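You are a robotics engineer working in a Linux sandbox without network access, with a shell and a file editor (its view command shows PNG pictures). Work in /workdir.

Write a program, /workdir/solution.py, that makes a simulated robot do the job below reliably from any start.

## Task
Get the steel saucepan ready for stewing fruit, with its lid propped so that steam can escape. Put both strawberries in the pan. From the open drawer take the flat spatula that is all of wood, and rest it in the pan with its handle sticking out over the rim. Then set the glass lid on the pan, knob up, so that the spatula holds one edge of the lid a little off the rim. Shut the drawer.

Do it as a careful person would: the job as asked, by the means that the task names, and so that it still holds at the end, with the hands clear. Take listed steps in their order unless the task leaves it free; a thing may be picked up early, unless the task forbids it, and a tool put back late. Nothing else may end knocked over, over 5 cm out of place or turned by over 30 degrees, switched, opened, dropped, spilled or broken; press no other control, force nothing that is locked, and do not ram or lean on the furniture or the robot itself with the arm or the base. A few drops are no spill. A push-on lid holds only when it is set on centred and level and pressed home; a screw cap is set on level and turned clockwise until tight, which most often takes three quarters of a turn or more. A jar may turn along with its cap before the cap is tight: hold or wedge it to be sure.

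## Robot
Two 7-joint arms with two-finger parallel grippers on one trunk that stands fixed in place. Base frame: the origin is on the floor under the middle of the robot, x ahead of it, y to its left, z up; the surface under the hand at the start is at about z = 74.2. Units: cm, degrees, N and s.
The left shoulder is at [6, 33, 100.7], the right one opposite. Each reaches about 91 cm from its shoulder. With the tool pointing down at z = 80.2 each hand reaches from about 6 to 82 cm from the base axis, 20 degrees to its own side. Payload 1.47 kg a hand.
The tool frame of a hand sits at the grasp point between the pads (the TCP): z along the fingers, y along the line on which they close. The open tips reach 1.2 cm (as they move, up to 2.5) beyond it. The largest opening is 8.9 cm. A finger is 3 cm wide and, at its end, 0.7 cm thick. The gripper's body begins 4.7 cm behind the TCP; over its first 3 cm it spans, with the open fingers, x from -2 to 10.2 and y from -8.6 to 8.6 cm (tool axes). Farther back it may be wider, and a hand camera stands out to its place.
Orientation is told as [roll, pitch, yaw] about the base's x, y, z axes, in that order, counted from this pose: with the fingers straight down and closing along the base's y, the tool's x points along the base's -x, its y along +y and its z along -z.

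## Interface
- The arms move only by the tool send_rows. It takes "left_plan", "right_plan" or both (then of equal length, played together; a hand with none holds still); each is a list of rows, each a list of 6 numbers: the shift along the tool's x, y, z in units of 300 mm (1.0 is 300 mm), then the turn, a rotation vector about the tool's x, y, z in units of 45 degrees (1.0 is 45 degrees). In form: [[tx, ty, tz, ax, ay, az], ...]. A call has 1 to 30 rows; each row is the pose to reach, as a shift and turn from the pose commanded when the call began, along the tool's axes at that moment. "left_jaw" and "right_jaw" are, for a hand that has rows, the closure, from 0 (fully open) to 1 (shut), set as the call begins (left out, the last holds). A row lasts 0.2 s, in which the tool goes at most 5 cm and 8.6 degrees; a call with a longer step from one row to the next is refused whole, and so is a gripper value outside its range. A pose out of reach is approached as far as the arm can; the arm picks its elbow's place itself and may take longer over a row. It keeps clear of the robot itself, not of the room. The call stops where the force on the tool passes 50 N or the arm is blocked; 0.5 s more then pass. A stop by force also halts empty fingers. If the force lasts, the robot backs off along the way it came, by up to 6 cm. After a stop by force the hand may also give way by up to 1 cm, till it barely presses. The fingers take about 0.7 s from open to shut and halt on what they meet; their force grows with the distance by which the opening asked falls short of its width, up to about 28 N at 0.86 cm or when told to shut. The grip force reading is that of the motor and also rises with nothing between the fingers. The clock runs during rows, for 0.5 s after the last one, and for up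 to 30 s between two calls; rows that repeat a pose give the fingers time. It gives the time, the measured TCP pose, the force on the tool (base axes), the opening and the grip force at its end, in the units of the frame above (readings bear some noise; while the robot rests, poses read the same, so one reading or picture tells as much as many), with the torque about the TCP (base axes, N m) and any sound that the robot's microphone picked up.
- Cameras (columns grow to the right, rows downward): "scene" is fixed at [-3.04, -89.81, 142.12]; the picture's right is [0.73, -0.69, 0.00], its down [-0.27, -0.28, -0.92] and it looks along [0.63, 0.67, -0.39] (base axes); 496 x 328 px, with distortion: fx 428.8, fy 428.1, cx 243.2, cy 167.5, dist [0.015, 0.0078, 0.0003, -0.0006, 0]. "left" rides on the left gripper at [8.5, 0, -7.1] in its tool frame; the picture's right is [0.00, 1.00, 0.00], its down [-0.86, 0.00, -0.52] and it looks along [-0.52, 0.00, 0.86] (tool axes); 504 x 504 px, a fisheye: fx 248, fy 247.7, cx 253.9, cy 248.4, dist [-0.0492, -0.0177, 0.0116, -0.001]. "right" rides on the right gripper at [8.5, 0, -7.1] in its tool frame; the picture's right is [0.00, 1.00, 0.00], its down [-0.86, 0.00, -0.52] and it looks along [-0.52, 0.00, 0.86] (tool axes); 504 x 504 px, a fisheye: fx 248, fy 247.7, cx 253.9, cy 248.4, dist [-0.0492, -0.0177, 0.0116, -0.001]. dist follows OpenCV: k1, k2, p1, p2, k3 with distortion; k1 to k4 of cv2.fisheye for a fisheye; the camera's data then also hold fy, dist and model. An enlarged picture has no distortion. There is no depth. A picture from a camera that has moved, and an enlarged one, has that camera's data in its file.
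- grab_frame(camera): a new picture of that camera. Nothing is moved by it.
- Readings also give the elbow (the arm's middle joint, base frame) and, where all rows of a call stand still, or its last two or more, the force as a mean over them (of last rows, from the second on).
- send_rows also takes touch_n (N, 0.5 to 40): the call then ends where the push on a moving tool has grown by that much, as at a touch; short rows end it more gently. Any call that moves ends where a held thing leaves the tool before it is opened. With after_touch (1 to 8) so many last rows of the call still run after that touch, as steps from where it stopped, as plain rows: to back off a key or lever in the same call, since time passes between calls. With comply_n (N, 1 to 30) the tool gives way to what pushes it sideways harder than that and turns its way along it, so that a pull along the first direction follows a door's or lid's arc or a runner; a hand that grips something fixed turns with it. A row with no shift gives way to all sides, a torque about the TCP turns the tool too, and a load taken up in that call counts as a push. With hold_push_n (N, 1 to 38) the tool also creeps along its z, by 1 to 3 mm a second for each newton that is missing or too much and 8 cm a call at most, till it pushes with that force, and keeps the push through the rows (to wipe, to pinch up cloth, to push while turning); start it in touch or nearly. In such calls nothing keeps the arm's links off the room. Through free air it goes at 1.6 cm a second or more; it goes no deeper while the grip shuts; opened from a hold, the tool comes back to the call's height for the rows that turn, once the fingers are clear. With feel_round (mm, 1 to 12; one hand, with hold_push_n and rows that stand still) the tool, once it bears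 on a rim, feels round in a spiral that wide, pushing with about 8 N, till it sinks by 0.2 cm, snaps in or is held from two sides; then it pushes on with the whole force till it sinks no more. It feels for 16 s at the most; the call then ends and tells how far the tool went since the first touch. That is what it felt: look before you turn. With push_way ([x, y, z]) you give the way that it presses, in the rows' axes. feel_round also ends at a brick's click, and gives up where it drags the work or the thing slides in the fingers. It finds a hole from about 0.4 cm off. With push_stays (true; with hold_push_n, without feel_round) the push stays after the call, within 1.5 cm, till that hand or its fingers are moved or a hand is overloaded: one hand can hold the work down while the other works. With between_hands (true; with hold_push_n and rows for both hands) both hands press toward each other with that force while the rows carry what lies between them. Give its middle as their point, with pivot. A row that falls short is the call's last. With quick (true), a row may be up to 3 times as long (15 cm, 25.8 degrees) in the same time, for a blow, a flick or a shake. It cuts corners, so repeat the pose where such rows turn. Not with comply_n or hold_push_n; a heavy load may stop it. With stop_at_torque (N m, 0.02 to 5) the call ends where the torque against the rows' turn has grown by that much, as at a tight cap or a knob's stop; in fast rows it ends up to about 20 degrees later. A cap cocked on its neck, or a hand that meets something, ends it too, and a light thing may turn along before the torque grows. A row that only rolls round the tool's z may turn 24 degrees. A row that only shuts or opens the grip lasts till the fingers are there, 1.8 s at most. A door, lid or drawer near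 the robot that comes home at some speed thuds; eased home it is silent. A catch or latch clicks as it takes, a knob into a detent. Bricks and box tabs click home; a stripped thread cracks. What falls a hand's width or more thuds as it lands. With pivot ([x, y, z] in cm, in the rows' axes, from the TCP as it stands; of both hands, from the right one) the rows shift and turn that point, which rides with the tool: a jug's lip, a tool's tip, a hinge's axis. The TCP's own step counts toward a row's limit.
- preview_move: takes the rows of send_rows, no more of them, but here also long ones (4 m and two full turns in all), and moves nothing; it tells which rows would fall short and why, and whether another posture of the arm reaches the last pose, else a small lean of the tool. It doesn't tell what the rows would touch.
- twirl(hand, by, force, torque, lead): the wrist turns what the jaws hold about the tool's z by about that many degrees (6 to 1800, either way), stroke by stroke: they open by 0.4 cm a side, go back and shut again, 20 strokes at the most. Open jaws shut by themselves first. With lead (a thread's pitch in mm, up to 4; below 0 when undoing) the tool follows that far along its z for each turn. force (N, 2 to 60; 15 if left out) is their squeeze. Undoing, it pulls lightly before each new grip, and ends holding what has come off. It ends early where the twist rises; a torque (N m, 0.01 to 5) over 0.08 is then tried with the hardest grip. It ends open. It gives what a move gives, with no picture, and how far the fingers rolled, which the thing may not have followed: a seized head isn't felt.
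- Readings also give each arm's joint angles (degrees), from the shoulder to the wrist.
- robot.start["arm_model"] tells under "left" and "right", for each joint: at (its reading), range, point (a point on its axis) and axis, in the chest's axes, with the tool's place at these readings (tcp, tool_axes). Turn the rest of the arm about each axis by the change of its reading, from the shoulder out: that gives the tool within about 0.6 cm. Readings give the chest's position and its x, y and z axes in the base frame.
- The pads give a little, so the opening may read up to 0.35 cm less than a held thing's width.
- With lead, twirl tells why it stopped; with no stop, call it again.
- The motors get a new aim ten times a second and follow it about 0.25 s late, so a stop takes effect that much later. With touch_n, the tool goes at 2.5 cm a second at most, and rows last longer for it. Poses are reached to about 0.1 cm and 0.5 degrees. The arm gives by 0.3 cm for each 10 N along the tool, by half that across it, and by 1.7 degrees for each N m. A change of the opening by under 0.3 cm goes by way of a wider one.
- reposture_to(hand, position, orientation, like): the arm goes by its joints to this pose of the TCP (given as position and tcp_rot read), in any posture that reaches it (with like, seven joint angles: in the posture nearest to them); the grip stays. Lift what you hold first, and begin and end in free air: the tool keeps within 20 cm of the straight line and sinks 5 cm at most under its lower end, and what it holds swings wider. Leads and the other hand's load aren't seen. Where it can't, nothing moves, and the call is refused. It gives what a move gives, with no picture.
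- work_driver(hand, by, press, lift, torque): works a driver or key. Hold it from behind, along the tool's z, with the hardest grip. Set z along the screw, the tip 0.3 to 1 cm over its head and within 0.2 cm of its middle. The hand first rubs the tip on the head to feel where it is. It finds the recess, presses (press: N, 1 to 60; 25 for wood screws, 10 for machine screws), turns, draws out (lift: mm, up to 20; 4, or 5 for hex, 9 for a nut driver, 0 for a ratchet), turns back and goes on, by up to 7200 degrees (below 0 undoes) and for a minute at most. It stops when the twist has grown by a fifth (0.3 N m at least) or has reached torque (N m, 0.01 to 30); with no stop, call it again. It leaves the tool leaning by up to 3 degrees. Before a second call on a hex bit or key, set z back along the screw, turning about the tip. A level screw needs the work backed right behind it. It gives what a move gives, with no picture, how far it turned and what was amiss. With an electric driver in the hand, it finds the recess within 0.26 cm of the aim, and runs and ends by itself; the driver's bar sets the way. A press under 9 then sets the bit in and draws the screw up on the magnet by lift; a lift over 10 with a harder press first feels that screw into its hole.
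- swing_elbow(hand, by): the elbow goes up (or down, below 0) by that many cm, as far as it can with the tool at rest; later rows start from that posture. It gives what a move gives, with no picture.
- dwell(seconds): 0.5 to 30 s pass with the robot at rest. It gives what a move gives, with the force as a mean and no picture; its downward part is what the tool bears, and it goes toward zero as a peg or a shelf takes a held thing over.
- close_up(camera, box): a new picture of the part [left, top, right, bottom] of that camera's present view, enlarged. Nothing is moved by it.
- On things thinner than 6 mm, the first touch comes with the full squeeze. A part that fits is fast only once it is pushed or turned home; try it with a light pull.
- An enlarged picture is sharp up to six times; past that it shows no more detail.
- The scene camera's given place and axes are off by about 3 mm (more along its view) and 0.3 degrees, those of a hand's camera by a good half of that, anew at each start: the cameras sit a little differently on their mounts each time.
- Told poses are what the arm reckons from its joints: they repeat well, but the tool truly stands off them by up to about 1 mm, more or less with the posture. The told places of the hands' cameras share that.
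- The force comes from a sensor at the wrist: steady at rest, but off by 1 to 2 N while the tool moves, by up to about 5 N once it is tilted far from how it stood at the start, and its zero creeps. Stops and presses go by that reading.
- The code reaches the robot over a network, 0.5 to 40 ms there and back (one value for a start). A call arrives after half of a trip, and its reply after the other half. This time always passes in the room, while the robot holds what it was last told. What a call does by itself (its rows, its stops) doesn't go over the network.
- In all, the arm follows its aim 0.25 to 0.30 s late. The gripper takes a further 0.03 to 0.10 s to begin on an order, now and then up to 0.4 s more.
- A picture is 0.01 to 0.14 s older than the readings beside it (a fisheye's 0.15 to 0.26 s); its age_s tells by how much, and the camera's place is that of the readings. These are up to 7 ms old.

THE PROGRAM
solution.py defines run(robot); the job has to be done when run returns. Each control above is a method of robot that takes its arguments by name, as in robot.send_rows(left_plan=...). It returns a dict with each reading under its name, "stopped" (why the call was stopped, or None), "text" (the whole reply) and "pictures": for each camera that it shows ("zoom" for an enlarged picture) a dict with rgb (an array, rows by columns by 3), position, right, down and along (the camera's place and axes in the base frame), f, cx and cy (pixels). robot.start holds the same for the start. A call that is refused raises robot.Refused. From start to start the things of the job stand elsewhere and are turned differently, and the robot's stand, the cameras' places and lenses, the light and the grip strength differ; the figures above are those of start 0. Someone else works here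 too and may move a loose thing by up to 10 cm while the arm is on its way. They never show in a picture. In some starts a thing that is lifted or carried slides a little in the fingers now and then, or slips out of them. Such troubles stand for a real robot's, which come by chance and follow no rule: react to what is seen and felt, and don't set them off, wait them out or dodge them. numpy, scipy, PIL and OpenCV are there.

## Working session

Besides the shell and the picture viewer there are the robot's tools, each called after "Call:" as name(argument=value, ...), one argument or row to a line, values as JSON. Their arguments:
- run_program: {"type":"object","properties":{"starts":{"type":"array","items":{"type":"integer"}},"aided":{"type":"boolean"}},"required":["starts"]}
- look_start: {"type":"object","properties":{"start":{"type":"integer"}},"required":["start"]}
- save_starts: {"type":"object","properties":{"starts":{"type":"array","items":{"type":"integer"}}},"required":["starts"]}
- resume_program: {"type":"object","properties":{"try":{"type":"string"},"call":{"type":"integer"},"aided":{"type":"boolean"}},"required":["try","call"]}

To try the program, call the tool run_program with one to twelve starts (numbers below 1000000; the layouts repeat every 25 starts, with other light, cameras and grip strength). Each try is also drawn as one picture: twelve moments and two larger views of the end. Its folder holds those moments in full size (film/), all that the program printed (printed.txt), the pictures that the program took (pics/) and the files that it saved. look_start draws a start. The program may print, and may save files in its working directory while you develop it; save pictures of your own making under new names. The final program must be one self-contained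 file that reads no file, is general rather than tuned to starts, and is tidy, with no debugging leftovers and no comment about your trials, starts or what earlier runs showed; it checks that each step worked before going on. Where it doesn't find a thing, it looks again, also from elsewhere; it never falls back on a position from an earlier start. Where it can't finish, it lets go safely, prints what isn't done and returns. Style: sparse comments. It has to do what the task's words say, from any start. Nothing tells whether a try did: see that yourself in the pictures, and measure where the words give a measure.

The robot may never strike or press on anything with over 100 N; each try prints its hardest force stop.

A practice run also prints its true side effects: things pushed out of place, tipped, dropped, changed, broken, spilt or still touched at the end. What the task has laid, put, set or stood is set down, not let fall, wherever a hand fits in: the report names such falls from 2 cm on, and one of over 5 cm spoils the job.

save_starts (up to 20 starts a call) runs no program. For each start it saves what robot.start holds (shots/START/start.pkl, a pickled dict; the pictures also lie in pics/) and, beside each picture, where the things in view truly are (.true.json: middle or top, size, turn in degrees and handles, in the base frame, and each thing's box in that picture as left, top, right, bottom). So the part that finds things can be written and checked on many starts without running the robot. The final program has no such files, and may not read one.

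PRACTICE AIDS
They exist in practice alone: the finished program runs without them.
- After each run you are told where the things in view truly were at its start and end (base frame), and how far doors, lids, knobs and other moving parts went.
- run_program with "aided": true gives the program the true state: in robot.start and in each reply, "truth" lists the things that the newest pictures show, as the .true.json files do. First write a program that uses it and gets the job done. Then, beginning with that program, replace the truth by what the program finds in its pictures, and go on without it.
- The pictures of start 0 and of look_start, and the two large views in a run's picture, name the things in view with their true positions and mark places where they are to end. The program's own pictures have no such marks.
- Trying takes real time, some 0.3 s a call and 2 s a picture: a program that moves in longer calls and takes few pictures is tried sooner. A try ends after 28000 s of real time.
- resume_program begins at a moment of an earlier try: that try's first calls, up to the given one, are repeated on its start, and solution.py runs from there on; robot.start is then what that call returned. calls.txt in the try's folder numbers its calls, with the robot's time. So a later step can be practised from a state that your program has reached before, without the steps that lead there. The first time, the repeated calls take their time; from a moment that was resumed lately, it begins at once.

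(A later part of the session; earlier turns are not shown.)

```bash
cd /workdir; cat src/a_geom.py src/c_arm.py
```

```text
"""Strawberries into the saucepan, wooden spatula over its rim, lid propped on that, drawer shut.

Lengths are in cm and angles in degrees. A pose is a 4 x 4 matrix in the base frame.
"""
from contextlib import contextmanager, suppress
from copy import copy
from functools import lru_cache, partial
from itertools import combinations

import cv2
import numpy as np
from numpy.linalg import inv as inverse
from scipy import ndimage
from scipy.spatial.transform import Rotation

X, Y, Z = np.eye(3)
ATTEMPTS = 5

# Kitchen
COUNTER_TOP, COUNTER_UNDERSIDE = 91.0, 86.8
DRAWER_FLOOR, DRAWER_WALL_TOP, DRAWER_FRONT_TOP = 74.2, 83.5, 86.5
DRAWER_WIDTH, FRONT_THICKNESS, FRONT_SETBACK = 78.2, 2.1, 1.6

# Things
RIM_TOP, PAN_FLOOR = COUNTER_TOP + 9.25, COUNTER_TOP + 0.4
PAN_OUTER, PAN_INNER, PAN_HANDLE_END = 8.85, 8.25, 25.5
LID_RADIUS, LID_BAND_HEIGHT, KNOB_RADIUS, KNOB_HEIGHT = 9.0, 1.0, 2.05, 5.2
BERRY_COUNT, BERRY_RADIUS = 2, 1.55
SPATULA_LENGTH, SHAFT_RADIUS = 29.7, 0.55
SPATULA_OUTLINE = ((0, 0.5, 4.0, 5.5, 7.0, 8.0, 24.0, 27.5, 29.0, 29.7),
                   (2.3, 2.75, 2.8, 2.1, 0.8, 0.6, 0.6, 0.9, 0.85, 0.4))

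# Robot
OPENING = 8.87
UPPER_ARM, FOREARM, FOREARM_BEND = 29.77, 35.12, 12.75
HAND_LENGTH, WRIST_OFFSET = 24.68, 7.62
CAMERA_PLACE, CLEAREST_SIGHT = np.array([8.5, 0, -7.1]), np.array([-0.225, 0, 0.974])


class Trouble(Exception):
    """A step did not go as planned."""


def needed(value, complaint):
    if value is None:
        raise Trouble(complaint)
    return value


# ---------------------------------------------------------------- geometry

def norm(v):
    return np.linalg.norm(v, axis=-1)


def unit(v):
    return v / (norm(v)[..., None] + 1e-9)


def dot(a, b):
    return np.sum(a * b, axis=-1)


def vec(*parts):
    return np.stack(np.broadcast_arrays(*parts), axis=-1).astype(float)


def wrap(angle):
    return (angle + 180) % 360 - 180


def sin(angle):
    return np.sin(np.radians(angle))


def cos(angle):
    return np.cos(np.radians(angle))


def heading(azimuth):
    return vec(cos(azimuth), sin(azimuth), 0)


def azimuth_of(v):
    return np.degrees(np.arctan2(v[..., 1], v[..., 0]))


def grid(*axes):
    return [a.ravel().astype(float) for a in np.meshgrid(*axes, indexing="ij")]


def shift(v):
    v = np.asarray(v, float)
    pose = np.tile(np.eye(4), v.shape[:-1] + (1, 1))
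    pose[..., :3, 3] = v
    return pose


def turn(axis, angle):
    vectors = np.radians(np.asarray(angle, float))[..., None] * axis
    pose = shift(np.zeros_like(vectors))
    pose[..., :3, :3] = Rotation.from_rotvec(vectors).as_matrix()
    return pose


def place_of(pose):
    return pose[..., :3, 3]


def apply(pose, points):
    return points @ np.swapaxes(pose[..., :3, :3], -1, -2) + pose[..., None, :3, 3]


def difference(a, b):
    """Shift and rotation vector that lead from pose a to pose b, in a's axes."""
    step = inverse(a) @ b
    return place_of(step), Rotation.from_matrix(step[:3, :3]).as_rotvec(degrees=True)


def alike(a, b, distance, angle):
    move, twist = difference(a, b)
    return norm(move) < distance and norm(twist) < angle


def interpolate(poses, step, step_angle):
    """Poses along the given way, without its first."""
    way = []
    for a, b in zip(poses, poses[1:]):
        move, twist = difference(a, b)
        count = int(max(1, np.ceil(norm(move) / step), np.ceil(norm(twist) / step_angle)))
        part = np.arange(1, count + 1) / count
        way.extend(a @ shift(part[:, None] * move) @ turn(twist, part))
    return np.array(way)


def tool_pose(place, azimuth, lean=0.0, roll=0.0):
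    """Tool with its camera side toward the azimuth, the fingers leaning that way from straight down."""
    return shift(place) @ turn(Z, azimuth) @ turn(Y, -np.asarray(lean)) @ turn(X, 180 + np.asarray(roll))


def block(low, high, spacing=1.0):
    """Points on the faces of a box."""
    axes = [np.linspace(a, b, int(np.ceil((b - a) / spacing)) + 1) for a, b in zip(low, high)]
    points = vec(*grid(*axes))
    return points[(np.isclose(points, low) | np.isclose(points, high)).any(axis=1)]


def ring(radius, height, count):
    return radius * heading(np.arange(count) * 360 / count) + height * Z


def fingertip_reach(width):
    return np.interp(width, (2.0, 3.4, 4.4, 6.0, 7.5, OPENING), (2.5, 2.45, 2.35, 2.1, 1.7, 1.2))


def hand_parts(width):
    """Surface points of the convex parts of a hand, in the tool frame."""
    half, tip = width / 2, fingertip_reach(width)
    openings = (0, 1.84, 3.43, 4.4, OPENING)
    knuckle = vec(0, np.interp(width, openings, (5.2, 6.0, 6.8, 7.2, 8.7)),
                  np.interp(width, openings, (-3.7, -4.1, -4.6, -5.0, -6.8)))
    link = np.vstack([np.linspace(vec(0, half + 1.5, tip - 4.4), knuckle, 6),
                      np.linspace(knuckle, vec(0, 5.0, knuckle[2] - 2.8), 4)])
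    finger = [block((-1.5, half, tip - 4.5), (1.5, half + 0.7, tip), 1.5),
              block((-0.8, half + 0.7, tip - 5.0), (0.8, half + 1.35, tip - 1.0), 2.0),
              np.vstack([link + 0.7 * X, link - 0.7 * X])]
    around = np.arange(0, 360, 15)
    body = [vec(middle + thick * np.sign(cos(around)) * abs(cos(around)) ** 0.5,
                wide * np.sign(sin(around)) * abs(sin(around)) ** 0.5, z)
            for z, middle, thick, wide in np.linspace((-4.7, 0.3, 2.4, 5.2), (-15.5, 0, 3.8, 4.6), 10)]
    return finger + [part * (1, -1, 1) for part in finger] + [
        np.vstack(body),
        block((-5.8, -1.7, -12.0), (-3.4, 1.7, -8.1), 1.3),
        block((7.4, -1.4, -10.0), (11.0, 1.4, -6.6), 1.8)]


@lru_cache(maxsize=None)
def hand_points(width):
    return np.vstack(hand_parts(width))


def spatula_points():
    """Spatula frame: origin at the blade's end, x toward the handle, z off the blade's face."""
    along = np.linspace(0, SPATULA_LENGTH, 31)
    half = np.interp(along, *SPATULA_OUTLINE)
    return np.vstack([vec(along, side * half, 0) for side in (-1, 0, 1)])


def ends_of(spatula):
    return apply(spatula, vec((0, SPATULA_LENGTH), 0, 0))


def surface_under(spatula):
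    return DRAWER_FLOOR if ends_of(spatula)[:, 2].min() < COUNTER_UNDERSIDE else COUNTER_TOP


def lies_flat(spatula):
    return np.allclose(ends_of(spatula)[:, 2], surface_under(spatula) + SHAFT_RADIUS, atol=0.1)


def resting_spatula(pan, azimuth, tip_radius=6.9, skew=0.0, tip_height=0.0):
    """Pose of the spatula with its blade in the pan and its shaft on the rim at the azimuth."""
    run, rise = tip_radius + PAN_INNER + 0.1, RIM_TOP - PAN_FLOOR - 0.2 - np.abs(tip_height)
    slope = np.degrees(np.arctan2(rise, run) + SHAFT_RADIUS / np.hypot(rise, run))
    on_rim = vec(pan[0], pan[1], RIM_TOP) + (PAN_INNER + 0.1) * heading(azimuth)
    return shift(on_rim) @ turn(Z, azimuth + skew) @ shift(vec(-run, 0, -rise)) @ turn(Y, -slope)


def lid_points():
    """Lid frame: origin in the middle of its lowest edge, z through the knob."""
    return np.vstack([ring(LID_RADIUS, LID_BAND_HEIGHT, 48), ring(8.0, 0, 48), ring(4.0, 1.0, 16)])


def box_gap(points, low, high):
    outside = np.maximum(np.subtract(low, points), np.subtract(points, high))
    return norm(np.maximum(outside, 0)) + np.minimum(outside.max(axis=-1), 0)


def tube_gap(points, centre, inner, outer, bottom, top):
    radial = vec(norm(points[..., :2] - centre[:2]), points[..., 2])
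    return box_gap(radial, (inner, bottom), (outer, top))


def rod_gap(points, a, b, radius):
    part = np.clip(dot(points - a, b - a) / dot(b - a, b - a), 0, 1)
    return norm(points - a - part[..., None] * (b - a)) - radius


class Room:
    """Where things were last seen, and how far points are from them."""

    def __init__(self):
        self.edge = None          # x of the counter's front edge
        self.front = None         # x of the drawer front's outer face
        self.end = None           # y of the drawer front's right end
        self.pan = None
        self.pan_handle = None    # azimuth
        self.lid = None           # pose; None while it is in a hand
        self.spatula = None       # likewise
        self.berries = []
        self.clutter = None       # map of the distance to other things on the counter

    @contextmanager
    def assuming(self, **things):
        before = {name: getattr(self, name) for name in things}
        vars(self).update(things)
        try:
            yield
        finally:
            vars(self).update(before)

    def gap(self, points):
        """Distance to the nearest thing; what things stand on counts as a little lower than it is."""
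        far, sunk = 1e3, 0.6
        edge, front, right, left = self.edge, self.front, self.end, self.end + DRAWER_WIDTH
        boxes = [((edge, -far, COUNTER_UNDERSIDE), (far, far, COUNTER_TOP - sunk)),
                 ((edge + 4, -far, DRAWER_WALL_TOP + 0.5), (far, far, COUNTER_UNDERSIDE)),
                 ((front, right, 70), (front + FRONT_THICKNESS, left, DRAWER_FRONT_TOP)),
                 ((front + 1, right + 2.9, 70), (front + 3.2, left - 2.9, DRAWER_WALL_TOP)),
                 ((front + 1, right + 2.9, 70), (far, right + 4.1, DRAWER_WALL_TOP)),
                 ((front + 1, left - 5, 70), (far, left - 2, DRAWER_WALL_TOP)),
                 ((front + 1, right + 2.9, 70), (far, left - 2.9, DRAWER_FLOOR - sunk))]
        if points[..., 2].min() > COUNTER_TOP:
            boxes = boxes[:1] + boxes[2:3]
        gaps = [box_gap(points, *box) for box in boxes]
        if self.pan is not None:
            out = heading(self.pan_handle)
            gaps.append(tube_gap(points, self.pan, PAN_INNER, PAN_OUTER, COUNTER_TOP, RIM_TOP))
            gaps.append(rod_gap(points, self.pan + 10 * out + 7.6 * Z,
                                self.pan + (PAN_HANDLE_END - 1) * out + 8.8 * Z, 1.3))
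        if self.lid is not None:
            lid = place_of(self.lid)
            gaps.append(tube_gap(points, lid, -far, LID_RADIUS, lid[2] - 1, lid[2] + 2.2))
            gaps.append(tube_gap(points, lid, -far, KNOB_RADIUS, lid[2], lid[2] + 5.8))
        if self.spatula is not None:
            tip, neck, end = apply(self.spatula, vec((1.5, 5, SPATULA_LENGTH), 0, 0))
            gaps += [rod_gap(points, neck, end, 0.8), rod_gap(points, tip, neck, 2.0)]
        gaps += [norm(points - berry) - 1.7 for berry in self.berries]
        return np.min(gaps, axis=0)

    def level_gap(self, points):
        """Distance to the pan, its handle and the lid, as seen from above."""
        flat, pan, out = points * (1, 1, 0), self.pan * (1, 1, 0), heading(self.pan_handle)
        gaps = [norm(flat - pan) - PAN_OUTER, rod_gap(flat, pan, pan + PAN_HANDLE_END * out, 1.3)]
        if self.lid is not None:
            gaps.append(norm(flat - place_of(self.lid) * (1, 1, 0)) - LID_RADIUS)
        return np.min(gaps, axis=0)

    def in_pan(self, point):
        return norm((point - self.pan)[:2]) < PAN_INNER

    def room_at(self, points):
        """Level distance to the other things on the counter."""
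        return np.full(points.shape[:-1], 20.0) if self.clutter is None else self.clutter.at(points)


# ---------------------------------------------------------------- arms

class Load:
    """What a hand carries: its points in the tool frame, its width and the way back to where it lay."""

    def __init__(self, points, width, way_back):
        self.points, self.width, self.way_back = points, width, way_back


class Arm:
    def __init__(self, robot, name, room):
        self.robot, self.name, self.room = robot, name, room
        self.side = 1 if name == "left" else -1
        self.shoulder = np.add(robot.start["chest position"], robot.start["arm_model"][name]["point"][0])
        self.partner = self.load = self.load_left_at = None
        self.read(robot.start)
        self.aim = self.pose

    def read(self, reply):
        name = self.name
        roll, pitch, yaw = reply[name + "_tcp_rot"]
        self.pose = shift(reply[name + "_position"]) @ turn(Z, yaw) @ turn(Y, pitch) @ turn(X, roll) @ turn(Y, 180)
        self.width, self.squeeze = reply[name + "_gripper_width"], reply[name + "_grip_force"]
        self.joints = reply[name + "_joint angles"]

    def bearing(self, point):
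        return azimuth_of(point - self.shoulder)

    def posture(self, poses):
        """Wrist, elbow, and the turn of the last joint, with the elbow up."""
        along = poses[..., :3, 2]
        flange = place_of(poses) - HAND_LENGTH * along
        outward = unit((place_of(poses) - self.shoulder) * (1, 1, 0))
        out = unit(outward - dot(outward, along)[..., None] * along)
        wrist = flange - WRIST_OFFSET * out
        span, line = norm(wrist - self.shoulder), unit(wrist - self.shoulder)
        up = unit(Z - line[..., 2:] * line)
        angle = np.arccos(np.clip((FOREARM ** 2 + span ** 2 - UPPER_ARM ** 2) / (2 * FOREARM * span), -1, 1))
        elbow = wrist - FOREARM * (np.cos(angle)[..., None] * line - np.sin(angle)[..., None] * up)
        twist = np.degrees(np.arccos(np.clip(dot(out, poses[..., :3, 0]), -1, 1)))
        return wrist, elbow, twist

    def slack(self, poses):
        """How far within the arm's range the poses are; below zero they are outside it."""
        wrist, _, twist = self.posture(poses)
        stretch = UPPER_ARM + FOREARM - 0.7 - norm(wrist - self.shoulder)
        fold = norm((wrist - self.shoulder) * (1, 1, 0)) - 17 + np.clip(wrist[..., 2] - self.shoulder[2] - 10, 0, 8)
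        return np.minimum(np.minimum(stretch, fold), (135 - twist) / 5)

    def rods(self):
        """Ends and radius of the rods that stand for the hand and the forearm."""
        wrist, elbow, _ = self.posture(self.pose)
        knuckles, flange = apply(self.pose, vec((3, 0), 0, (-5, -HAND_LENGTH)))
        return (knuckles, flange, 8.5), (wrist, elbow, 7.5)

    def clearance(self, poses, points):
        """Least gap of the given tool points and of the arm's links to the room and to the other arm."""
        wrist, elbow, _ = self.posture(poses)
        neck = apply(poses, vec(0, 0, (-19, -HAND_LENGTH)))
        links = np.stack([wrist + part * (elbow - wrist) for part in (0, 0.2, 0.4, 0.6, 0.8)], axis=-2)
        centres = np.concatenate([apply(poses, points), neck, links], axis=-2)
        gaps = np.min([self.room.gap(centres)] + [rod_gap(centres, *rod) for rod in self.partner.rods()], axis=0)
        return (gaps - np.repeat((0, 5.5, 7.5), (len(points), 2, 5))).min(axis=-1)

    def cheapest(self, ways, cost, points, margin):
        """Index of the cheapest of the ways (each a few poses) that is in reach and clear, or None."""
        slack = self.slack(ways).min(axis=1)
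        order = np.argsort(cost + 2 * np.clip(2.5 - slack, 0, None))
        order = order[slack[order] > 0]
        for first in range(0, len(order), 60):
            batch = order[first:first + 60]
            for stage in range(ways.shape[1]):
                if len(batch):
                    batch = batch[self.clearance(ways[batch, stage], points) > margin]
            if len(batch):
                return batch[0]
        return None

    def rows(self, poses):
        steps = (difference(self.aim, pose) for pose in poses)
        return [np.concatenate([move / 30, twist / 45]).tolist() for move, twist in steps]

    def send(self, poses, width=None, **options):
        """Plays up to 30 poses as rows. Gives the reason if the arm stopped on the way."""
        if width is not None:
            options[self.name + "_jaw"] = float(np.clip(1 - width / OPENING, 0, 1))
        reply = self.robot.send_rows(**{self.name + "_plan": self.rows(poses)}, **options)
        jolted = reply["stopped"] and "touch_n" not in options
        self.read(self.robot.dwell(seconds=0.5) if jolted else reply)
        self.aim = poses[-1] if not reply["stopped"] and self.is_at(poses[-1], 0.4, 2.0) else self.pose
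        return reply["stopped"] and reply["text"]

    def follow(self, way, width=None, **options):
        """True at the end of the way, False if the hand met something before."""
        for _ in range(len(way) // 30 + 4):
            stop = self.send(way[:30], width, **options)
            if self.load and not self.holds_load():
                self.unload()
                raise Trouble(f"the {self.name} hand lost what it held")
            if stop and "left the tool" not in stop:
                return False
            done = 1 + np.argmin(norm(apply(way - self.aim, 20 * np.eye(3))).sum(axis=1)) if stop else 30
            if not self.is_at(way[:done][-1], 1.0, 4.0) and not stop:
                raise Trouble(f"the {self.name} arm did not reach its goal")
            if done >= len(way) and not stop:
                return True
            way = interpolate([self.aim, *way[min(done, len(way) - 1):]], 4.9, 8.4)
        return False

    def is_at(self, pose, distance=0.35, angle=1.5):
        return alike(self.pose, pose, distance, angle)

    def move(self, *poses, speed=20.0, width=None):
        if not self.follow(interpolate([self.aim, *poses], speed / 5, min(8.0, 3 + speed / 4)), width):
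            raise Trouble(f"the {self.name} arm was stopped on its way")

    def feel(self, *poses, force, speed=2.4):
        """Creeps through the poses. True if something was touched."""
        return not self.follow(interpolate([self.aim, *poses], speed / 5, 2.0), touch_n=force)

    def back_off(self, distance, slant):
        self.move(backed_off(self.aim, [distance], slant)[0], speed=8)

    def withdraw(self):
        """Draws the hand back from what it is close to, on the freest way that is within reach."""
        here, distances = shift(place_of(self.aim)), np.array([1.0, 3.0, 6.0])
        across = heading(self.bearing(place_of(self.aim)) - 90)
        ways = np.array([shift(place_of(backed_off(self.aim, distances, slant))) @ turn(across, leaning * distances)
                         @ inverse(here) @ self.aim for leaning in (0, 1.5, 3) for slant in (0, 0.5, 1)])
        merit = np.minimum(self.clearance(ways, self.points()), 2) + 5 * np.minimum(self.slack(ways) - 0.5, 0)
        self.move(ways[np.argmax(merit.sum(axis=1) - 0.05 * np.arange(len(ways))), -1], speed=8)

    def grip(self, width, rows=1):
        self.send([self.aim] * rows, width)

    def mean_squeeze(self):
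        readings = [self.squeeze]
        for _ in range(2):
            self.read(self.robot.dwell(seconds=0.5))
            readings.append(self.squeeze)
        return np.mean(readings)

    def pinch(self, widest, narrowest):
        """Grips soft fruit, which a blow would dent: small steps up to the first touch, then one steady squeeze."""
        asked = widest
        while asked > narrowest:
            self.grip(asked)
            squeeze = self.mean_squeeze() if self.squeeze > 0.15 else 0
            if squeeze > 2.2:
                return True
            asked = min(self.width - (0.34 if squeeze > 0.3 else 0.12), asked - 0.03)
        return False

    def holds_load(self):
        return (self.squeeze > 2 or self.mean_squeeze() > 0.4) and self.width > 0.6 * self.load.width

    def unload(self):
        if self.load:
            self.load_left_at = apply(self.pose, self.load.points).mean(axis=0)
        self.load = None

    def let_go(self, width):
        self.unload()
        self.grip(width, 3)

    def can_follow(self, poses):
        reply = self.robot.preview_move(**{self.name + "_plan": self.rows(poses)})
        return "fall short" not in reply["text"]

    def points(self, width=None):
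        hand = hand_points(max(self.width, width or 0))
        return np.vstack([hand, self.load.points]) if self.load else hand

    def routes(self, goal):
        """Ways to the goal, the most direct first."""
        def over(pose, rise, distance=0.0, swing=180.0):
            height = max(self.aim[2, 3], goal[2, 3]) + rise
            return shift((height - pose[2, 3]) * Z + distance * heading(self.bearing(place_of(pose)) + swing)) @ pose

        yield [goal]
        for rise, first, last in sorted(zip(*grid((0, 3, 6, 10, 15, 22), (0, 5, 12), (0, 5, 12))), key=sum):
            yield [over(self.aim, rise, first), over(goal, rise, last), goal]
        for distance, swing, rise in zip(*grid((4, 8, 12), (180, 135, -135, 90, -90), (0, 4))):
            high = over(self.aim, rise, distance, swing)
            yield [shift((self.aim[2, 3] - high[2, 3]) * Z) @ high, high, over(goal, rise), goal]

    def travel(self, goal, width=None):
        """Goes to the goal round whatever stands in the way."""
        if width is None and self.is_at(goal, 0.25):
            return
        points = self.points(width)
        ends = np.array([self.aim, goal])
        end_gaps, end_slack = self.clearance(ends, points), min(0, self.slack(ends).min())
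        for margin in (2.5, 1.2):
            for route in self.routes(goal):
                way = interpolate([self.aim, *route], 1.5, 5.0)
                if self.slack(way).min() < end_slack - 0.3:
                    continue
                from_ends = norm(place_of(way)[:, None] - place_of(ends))
                least = np.minimum(margin, (end_gaps - 0.4 + 0.15 * from_ends).min(axis=1))
                if (self.clearance(way, points) > least).all() and self.can_follow(route):
                    self.move(*route, speed=14.0 if self.load else 22.0, width=width)
                    return
        raise Trouble(f"no free way for the {self.name} arm")

    def face_forward(self):
        """Rolls the wrist to the middle of its range, which brings the camera to the far side."""
        axis = self.robot.start["arm_model"][self.name]["axis"][6]
        angle = -self.joints[6] * np.sign(axis[2])
        here = shift(place_of(self.aim))
        steps = [here @ turn(Z, part * angle) @ inverse(here) @ self.aim for part in (0, 0.5, 1)]
        self.move(*steps[1:], width=0.5)

    def parking_pose(self):
        return tool_pose(vec(40, 46 * self.side, COUNTER_TOP + 27), 20 * self.side, 10)

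    def park(self):
        if not self.is_at(self.parking_pose(), 2.0, 5.0):
            self.travel(self.parking_pose())

    def look(self):
        picture = self.robot.grab_frame(camera=self.name)["pictures"][self.name]
        return View(picture, [apply(self.pose, part) for part in hand_parts(self.width)[:7]])

    def aim_camera(self, point, azimuth, distance, height):
        """Aims it at the point from about that far toward the azimuth and that much higher."""
        turned, farther, swing, lean, roll = grid((0, -15, 15), (0, 4, 8, -4, 14, -10, 22), np.arange(-60, 61, 15),
                                                  np.arange(0, 61, 7.5), (0, -15, 15, -30, 30))
        camera = point + (distance + farther)[:, None] * heading(azimuth + turned) + height * Z
        poses = tool_pose(camera, self.bearing(camera) + swing, lean, roll) @ shift(-CAMERA_PLACE)
        aside = norm(poses[:, :3, :3] @ CLEAREST_SIGHT - unit(point - camera))
        cost = 12 * aside + abs(turned) / 10 + abs(farther) / 3 + (swing / 45) ** 2 + (roll / 25) ** 2
        self.travel(poses[needed(self.cheapest(poses[:, None], cost, self.points(), 3), "no place to look from")])

    def look_down_on(self, point, swing=0.0):
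        self.aim_camera(vec(point[0], point[1], COUNTER_TOP + 4), self.bearing(point) + 180 + swing, 9, 29)
        return self.look()
```

```bash
cd /workdir; cat src/d_plan.py
```

```text
# ---------------------------------------------------------------- plans

POOR_GRIP = 20


def backed_off(poses, distances, slant=0.5):
    """The poses drawn back by each distance, between straight up (slant 0) and along the tool (1)."""
    way = unit((1 - slant) * Z - slant * poses[..., :3, 2])
    return np.stack([shift(distance * way) @ poses for distance in distances], axis=-3)


def lowest_tip(poses, width):
    corners = vec(*grid((-1.5, 1.5), (-width / 2 - 0.7, width / 2 + 0.7), [fingertip_reach(width)]))
    return apply(poses, corners)[..., 2].min(axis=-1)


def plan_berry_grasp(arm, berry, axis):
    """Grasp pose, opening and cost. The pads close across the berry, or else end to end: aslant it pops out."""
    swing, lean = grid(np.arange(-90, 91, 7.5), np.arange(0, 56, 5))
    azimuth = arm.bearing(berry) + swing
    poses = tool_pose(berry, azimuth, lean) @ shift(vec(lean / 70, 0, 0))
    too_deep = berry[2] - BERRY_RADIUS + 0.3 - lowest_tip(poses, 3.2)
    poses = poses @ shift(vec(0, 0, -too_deep / cos(lean)))
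    outline = vec(*grid((-3, 0, 3), (-7.5, -3.5, 3.5, 7.5), [-3]))
    crowding = np.clip(1.5 - arm.room.room_at(apply(poses, outline)), 0, 4).sum(axis=1)
    skew = np.interp(abs(wrap(2 * (azimuth - axis))) / 2, (0, 15, 28, 38, 70, 80, 90), (0, 1.5, 7, 60, 60, 25, POOR_GRIP))
    cost = skew + abs(lean - 10) / 8 + abs(swing) * (1 + lean / 15) / 45 + crowding
    grasps = []
    for width, margin, squeezing_in in ((5.6, 0.8, 0), (4.8, 0.4, 8), (4.2, 0.0, 25)):
        best = arm.cheapest(backed_off(poses, (0, 2, 4.5, 8), 0.8), cost, hand_points(width), margin)
        if best is not None:
            grasps.append((poses[best], width, cost[best] + squeezing_in))
    return min(grasps, key=lambda grasp: grasp[2], default=(None, None, np.inf))


def blade_overlap(offset, azimuth):
    """How far a berry, at this offset from the pan's middle, is in the way of a spatula's blade."""
    beyond = -dot(offset, heading(azimuth))
    beside = abs(dot(offset, heading(azimuth + 90)))
    return np.clip(np.minimum(beyond - 0.6, 4.7 - beside), 0, None)


def plan_berry_release(arm, held, width, handle_azimuth):
    """Poses from the release of a berry, as low in the pan as the hand gets, back out of the pan."""
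    pan = arm.room.pan
    swing, lean, ahead, beside, fall = grid(np.arange(-90, 91, 15), np.arange(0, 51, 5), np.arange(-6, 5.1, 1),
                                            (-0.7, 0, 0.7), (0, 0.5, 1, 1.4, 1.8, 2.2, 2.6, 3, 3.5, 4.1))
    azimuth = arm.bearing(pan) + swing
    offset = ahead[:, None] * heading(azimuth) + beside[:, None] * heading(azimuth + 90)
    spot = pan * (1, 1, 0) + offset + vec(0, 0, PAN_FLOOR + BERRY_RADIUS + fall)
    cost = (5 * fall + 12 * np.clip(fall - 1.2, 0, None) + 2.5 * blade_overlap(offset, handle_azimuth)
            - 0.4 * dot(offset, heading(handle_azimuth)) + abs(swing) * (1 + lean / 15) / 60 + abs(lean - 12) / 20)
    for other in arm.room.berries:
        cost += 12 * np.clip(3.7 - norm((spot - other)[:, :2]), 0, None)
    ways = backed_off(tool_pose(spot, azimuth, lean) @ shift(-held), (0, 1.5, 3, 5, 7.5, 11), 0.3)
    ways[:, -1] = shift(-fall[:, None] * Z) @ ways[:, -1]
    points = np.vstack([hand_points(width), held + 1.5 * np.array([X, -X, Z, unit(Z - X)])])
    best = arm.cheapest(ways, cost, points, 0.45)
    return None if best is None else (ways[best], fall[best])


def plan_berry_relay(giver, held, axis, width):
    """Poses from setting a berry on bare counter, where the other arm can grip it well, back to above it."""
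    room, taker = giver.room, giver.partner
    depth, y, lean, swing = grid(np.arange(5, 24, 2), np.arange(-30, 31, 2), np.arange(0, 56, 5), np.arange(-60, 61, 20))
    spot = vec(room.edge + depth, y, COUNTER_TOP + BERRY_RADIUS)
    azimuth = giver.bearing(spot) + swing
    axis = axis + azimuth - azimuth_of(giver.aim[:3, 0])
    free = np.min([room.room_at(spot), room.level_gap(spot)] + [norm(spot - other) - 2 for other in room.berries], 0)
    cost = (np.clip(11 - free, 0, None) ** 2 / 4 + np.clip(norm(spot - taker.shoulder) - 60, 0, None) / 3
            + np.clip(9 - depth, 0, None) + abs(lean - np.degrees(np.arccos(-giver.aim[2, 2]))) / 15
            + abs(wrap(2 * (axis - taker.bearing(spot)))) / 30 + abs(swing) / 40)
    ways = backed_off(tool_pose(spot, azimuth, lean) @ shift(-held), (0, 1.2, 4, 7), 0.7)
    for _ in range(12):
        best = giver.cheapest(ways, cost, hand_points(width), 0.65)
        if best is None or plan_berry_grasp(taker, spot[best], axis[best])[2] < 0.7 * POOR_GRIP:
            return None if best is None else ways[best]
        cost += 50 * (norm(spot - spot[best]) < 3) * (swing == swing[best])
    return None


def spatula_grips():
    """Tool poses in the spatula's frame, and how much each is to be avoided."""
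    along, facing, lean = grid((9, 11, 13, 15, 17, 19, 21, 22.5, 24, 25.5, 27, 28), (180, 0), np.arange(0, 51, 5))
    grips = tool_pose(vec(along, 0, 0), facing, lean) @ shift(vec(np.minimum(lean / 15, 1.1), 0, 0))
    too_deep = 0.05 - SHAFT_RADIUS - lowest_tip(grips, 1.2)
    cost = lean / 12 + np.clip(along - 24, 0, None) / 3 + abs(along - 13) / 15
    return grips @ shift(vec(0, 0, -too_deep / cos(lean))), cost


def plan_spatula_rest(arm, grip):
    """Tool poses from the spatula's rest in the pan back to above it, and their cost."""
    room = arm.room
    azimuth = np.arange(0, 360, 10.0)
    rest = resting_spatula(room.pan, azimuth)
    on_rim = shift(17.5 * X)
    stages = [shift(rise * Z + out * heading(azimuth)) @ rest @ on_rim @ turn(Y, level) @ inverse(on_rim) @ grip
              for rise, out, level in ((0, 0, 0), (1.5, 0.3, 0), (3, 2, 10), (4.5, 3.5, 24))]
    ways = np.stack(stages, axis=1)
    cost = (arm.posture(ways[:, 0])[2] / 50) ** 2 + np.clip(30 - abs(wrap(azimuth - room.pan_handle)), 0, None) / 10
    for berry in room.berries:
        cost += 6 * blade_overlap(berry - room.pan, azimuth)
    if room.lid is not None:
        cost += np.clip(LID_RADIUS + 3 - norm(place_of(rest @ shift(SPATULA_LENGTH * X) - room.lid)[:, :2]), 0, 3) / 2
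    best = arm.cheapest(ways, cost, hand_points(3.0), 0.7)
    if best is None:
        return None, np.inf
    return ways[best], cost[best] + 2 * max(0, 2.5 - arm.slack(ways[best]).min())


def plan_drawer_exit(arm, start, grip):
    """Way on which the held spatula leaves the drawer: lift, draw back, raise the near end, slip out."""
    room = arm.room
    ends = ends_of(start @ inverse(grip))
    near, far = ends[np.argsort(ends[:, 0])]
    hinge = unit(np.cross(Z, far - near))
    points = np.vstack([hand_points(1.2)[::2], apply(inverse(grip), spatula_points())])
    beside = np.clip(room.end + 13 - start[1, 3], 0, 3) * Y
    best, best_score = None, 0
    for back, lift, pitch in zip(*grid((-1.5, 0, 2, 4, 7, 10), (6, 7.5), (0, 14, 20, 28))):
        lifted = shift(2.5 * Z) @ start
        drawn = shift(3.5 * Z - back * X + beside) @ start
        raised = shift(far + lift * Z - back * X + beside) @ turn(hinge, pitch) @ shift(-far) @ start
        excess = max(0, apply(raised, points)[:, 0].max() - room.edge + 2.5)
        freed = shift(-excess * X + Z) @ raised
        out = shift((COUNTER_TOP + 3.5 - apply(freed, points)[:, 2].min()) * Z) @ freed
        route = [lifted, drawn, raised, freed, out]
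        way = interpolate(route, 1.5, 4.0)
        if arm.slack(way).min() > 0:
            gaps = np.minimum(arm.clearance(way, points), 2.5)
            score = gaps.min() + 0.5 * gaps.mean() - pitch / 200
            if gaps.min() > 0.7 and score > best_score:
                best, best_score = route, score
    return best


def plan_spatula_grasp(arm, spatula):
    """A grip that can be taken where the spatula lies; if possible, one that also serves for resting it."""
    in_drawer = spatula[2, 3] < DRAWER_WALL_TOP
    grips, cost = spatula_grips()
    ways = backed_off(spatula @ grips, (0.3, 2, 4, 7, 10), 0.6)
    usable = (arm.slack(ways) > 0).all(axis=1)
    usable[usable] = usable.any() and (arm.clearance(ways[usable], hand_points(2.6)) > 0.7).all(axis=1)
    grips, cost = grips[usable], cost[usable]
    cost += [min(plan_spatula_rest(arm, grip)[1], 9 if in_drawer else 90) for grip in grips]
    if in_drawer:
        cost += 30 * np.clip(abs(grips[:, 0, 2]) - 0.3, 0, None)
        cost += np.clip(apply(spatula @ grips, hand_points(1.2))[..., 0].max(axis=1) - arm.room.edge + 4, 0, None) / 2
    for grip in grips[np.argsort(cost)[:8]]:
        if not in_drawer or plan_drawer_exit(arm, spatula @ grip, grip):
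            return grip
    return None


def plan_spatula_slide(arm, spatula):
    """Pose with the shut fingertips on the shaft, and the shift that makes room round it for a grip."""
    room = arm.room
    along, azimuth, lean = grid(np.arange(9, 28.6, 0.5), (90, 75, 60, 45), (0, -6, -12))
    spot = apply(spatula, vec(along, 0, SHAFT_RADIUS))
    poses = tool_pose(spot, azimuth, lean) @ shift(-fingertip_reach(0) * Z)
    cost = abs(spot[:, 0] - room.edge + 12) + (90 - azimuth) / 10 - lean / 2
    best = arm.cheapest(backed_off(poses, (0, 4, 8, 12)), cost, hand_points(0.5), 0.7)
    if best is None:
        return None
    outward = np.clip(ends_of(spatula)[:, 0].min() - room.front - 7, 0, 7)
    return poses[best], vec(-outward, np.clip(room.end + 13.2 - spot[best, 1], 0, 6), 0)


def plan_spatula_regrip(arm, grip):
    """Tool pose that lays the spatula on bare counter where it can be taken with a better grip."""
    room = arm.room
    grips, cost = spatula_grips()
    cost += [plan_spatula_rest(arm, better)[1] for better in grips]
    depth, y, swing = grid(np.arange(5, 26, 2), np.arange(-70, 71, 2), np.arange(-60, 61, 10))
    middle = vec(room.edge + depth, y, COUNTER_TOP + SHAFT_RADIUS)
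    spots = shift(middle) @ turn(Z, arm.bearing(middle) + 180 + swing) @ shift(-13 * X)
    outline = apply(spots, spatula_points()[::2])
    free = np.minimum(room.room_at(outline), room.level_gap(outline)).min(axis=1)
    spots, spot_cost = spots[free > 2], (abs(swing) / 10 + np.clip(6 - free, 0, None) + abs(depth - 12) / 8)[free > 2]
    for index in np.argsort(cost)[:40]:
        if np.isfinite(cost[index]) and len(spots):
            ways = np.concatenate([backed_off(spots @ g, (0.6, 7), 0.5) for g in (grip, grips[index])], axis=1)
            best = arm.cheapest(ways, spot_cost, hand_points(4.0), 0.7)
            if best is not None:
                return spots[best] @ grip
    return None


def lid_grip(azimuth, lean):
    """Tool pose on the knob, in the lid's frame."""
    grip = tool_pose(KNOB_HEIGHT * Z, azimuth, lean)
    too_deep = 3.3 - lowest_tip(grip, 2 * KNOB_RADIUS)
    return grip @ shift(vec(0, 0, -np.minimum(too_deep / cos(lean), 1.15)))


def propped_lid(pan, azimuth):
    """Pose of the lid on the rim and on a spatula whose handle leaves the pan at the azimuth."""
    return (shift(vec(pan[0], pan[1], RIM_TOP + 0.2) + 0.4 * heading(azimuth))
            @ turn(heading(azimuth - 90), 7.0))


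def plan_lid_rest(arm, grip, target):
    """Tool poses from the lid's rest at the target back to above it."""
    swing = np.arange(-60, 61, 10.0)
    spin = arm.bearing(place_of(target)) + swing - azimuth_of(grip[:3, 0])
    ways = backed_off(target @ turn(Z, spin) @ grip, (0, 2, 5), 0)
    best = arm.cheapest(ways, abs(swing) / 20, hand_points(6.0), 1.0)
    return None if best is None else ways[best]


def plan_lid_grasp(arm, lid, target):
    """The most upright grip on the knob with which the lid can be both taken and set at the target."""
    swing = np.arange(-60, 61, 10.0)
    azimuth = arm.bearing(place_of(lid)) + swing - azimuth_of(lid[:3, 0])
    for spare in (1.5, 0.3):
        for lean in np.arange(10, 66, 5.0):
            rest = plan_lid_rest(arm, lid_grip(0, lean), target)
            grips = lid_grip(azimuth, lean)
            ways = np.concatenate([backed_off(lid @ grips, (0, 7), 0.7), backed_off(lid @ grips, [4], 0)], axis=1)
            best = arm.cheapest(ways, abs(swing) / 20, hand_points(6.5), 1.0)
            if rest is not None and best is not None and arm.slack(np.vstack([rest, ways[best]])).min() > spare:
                return grips[best]
    return None
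```

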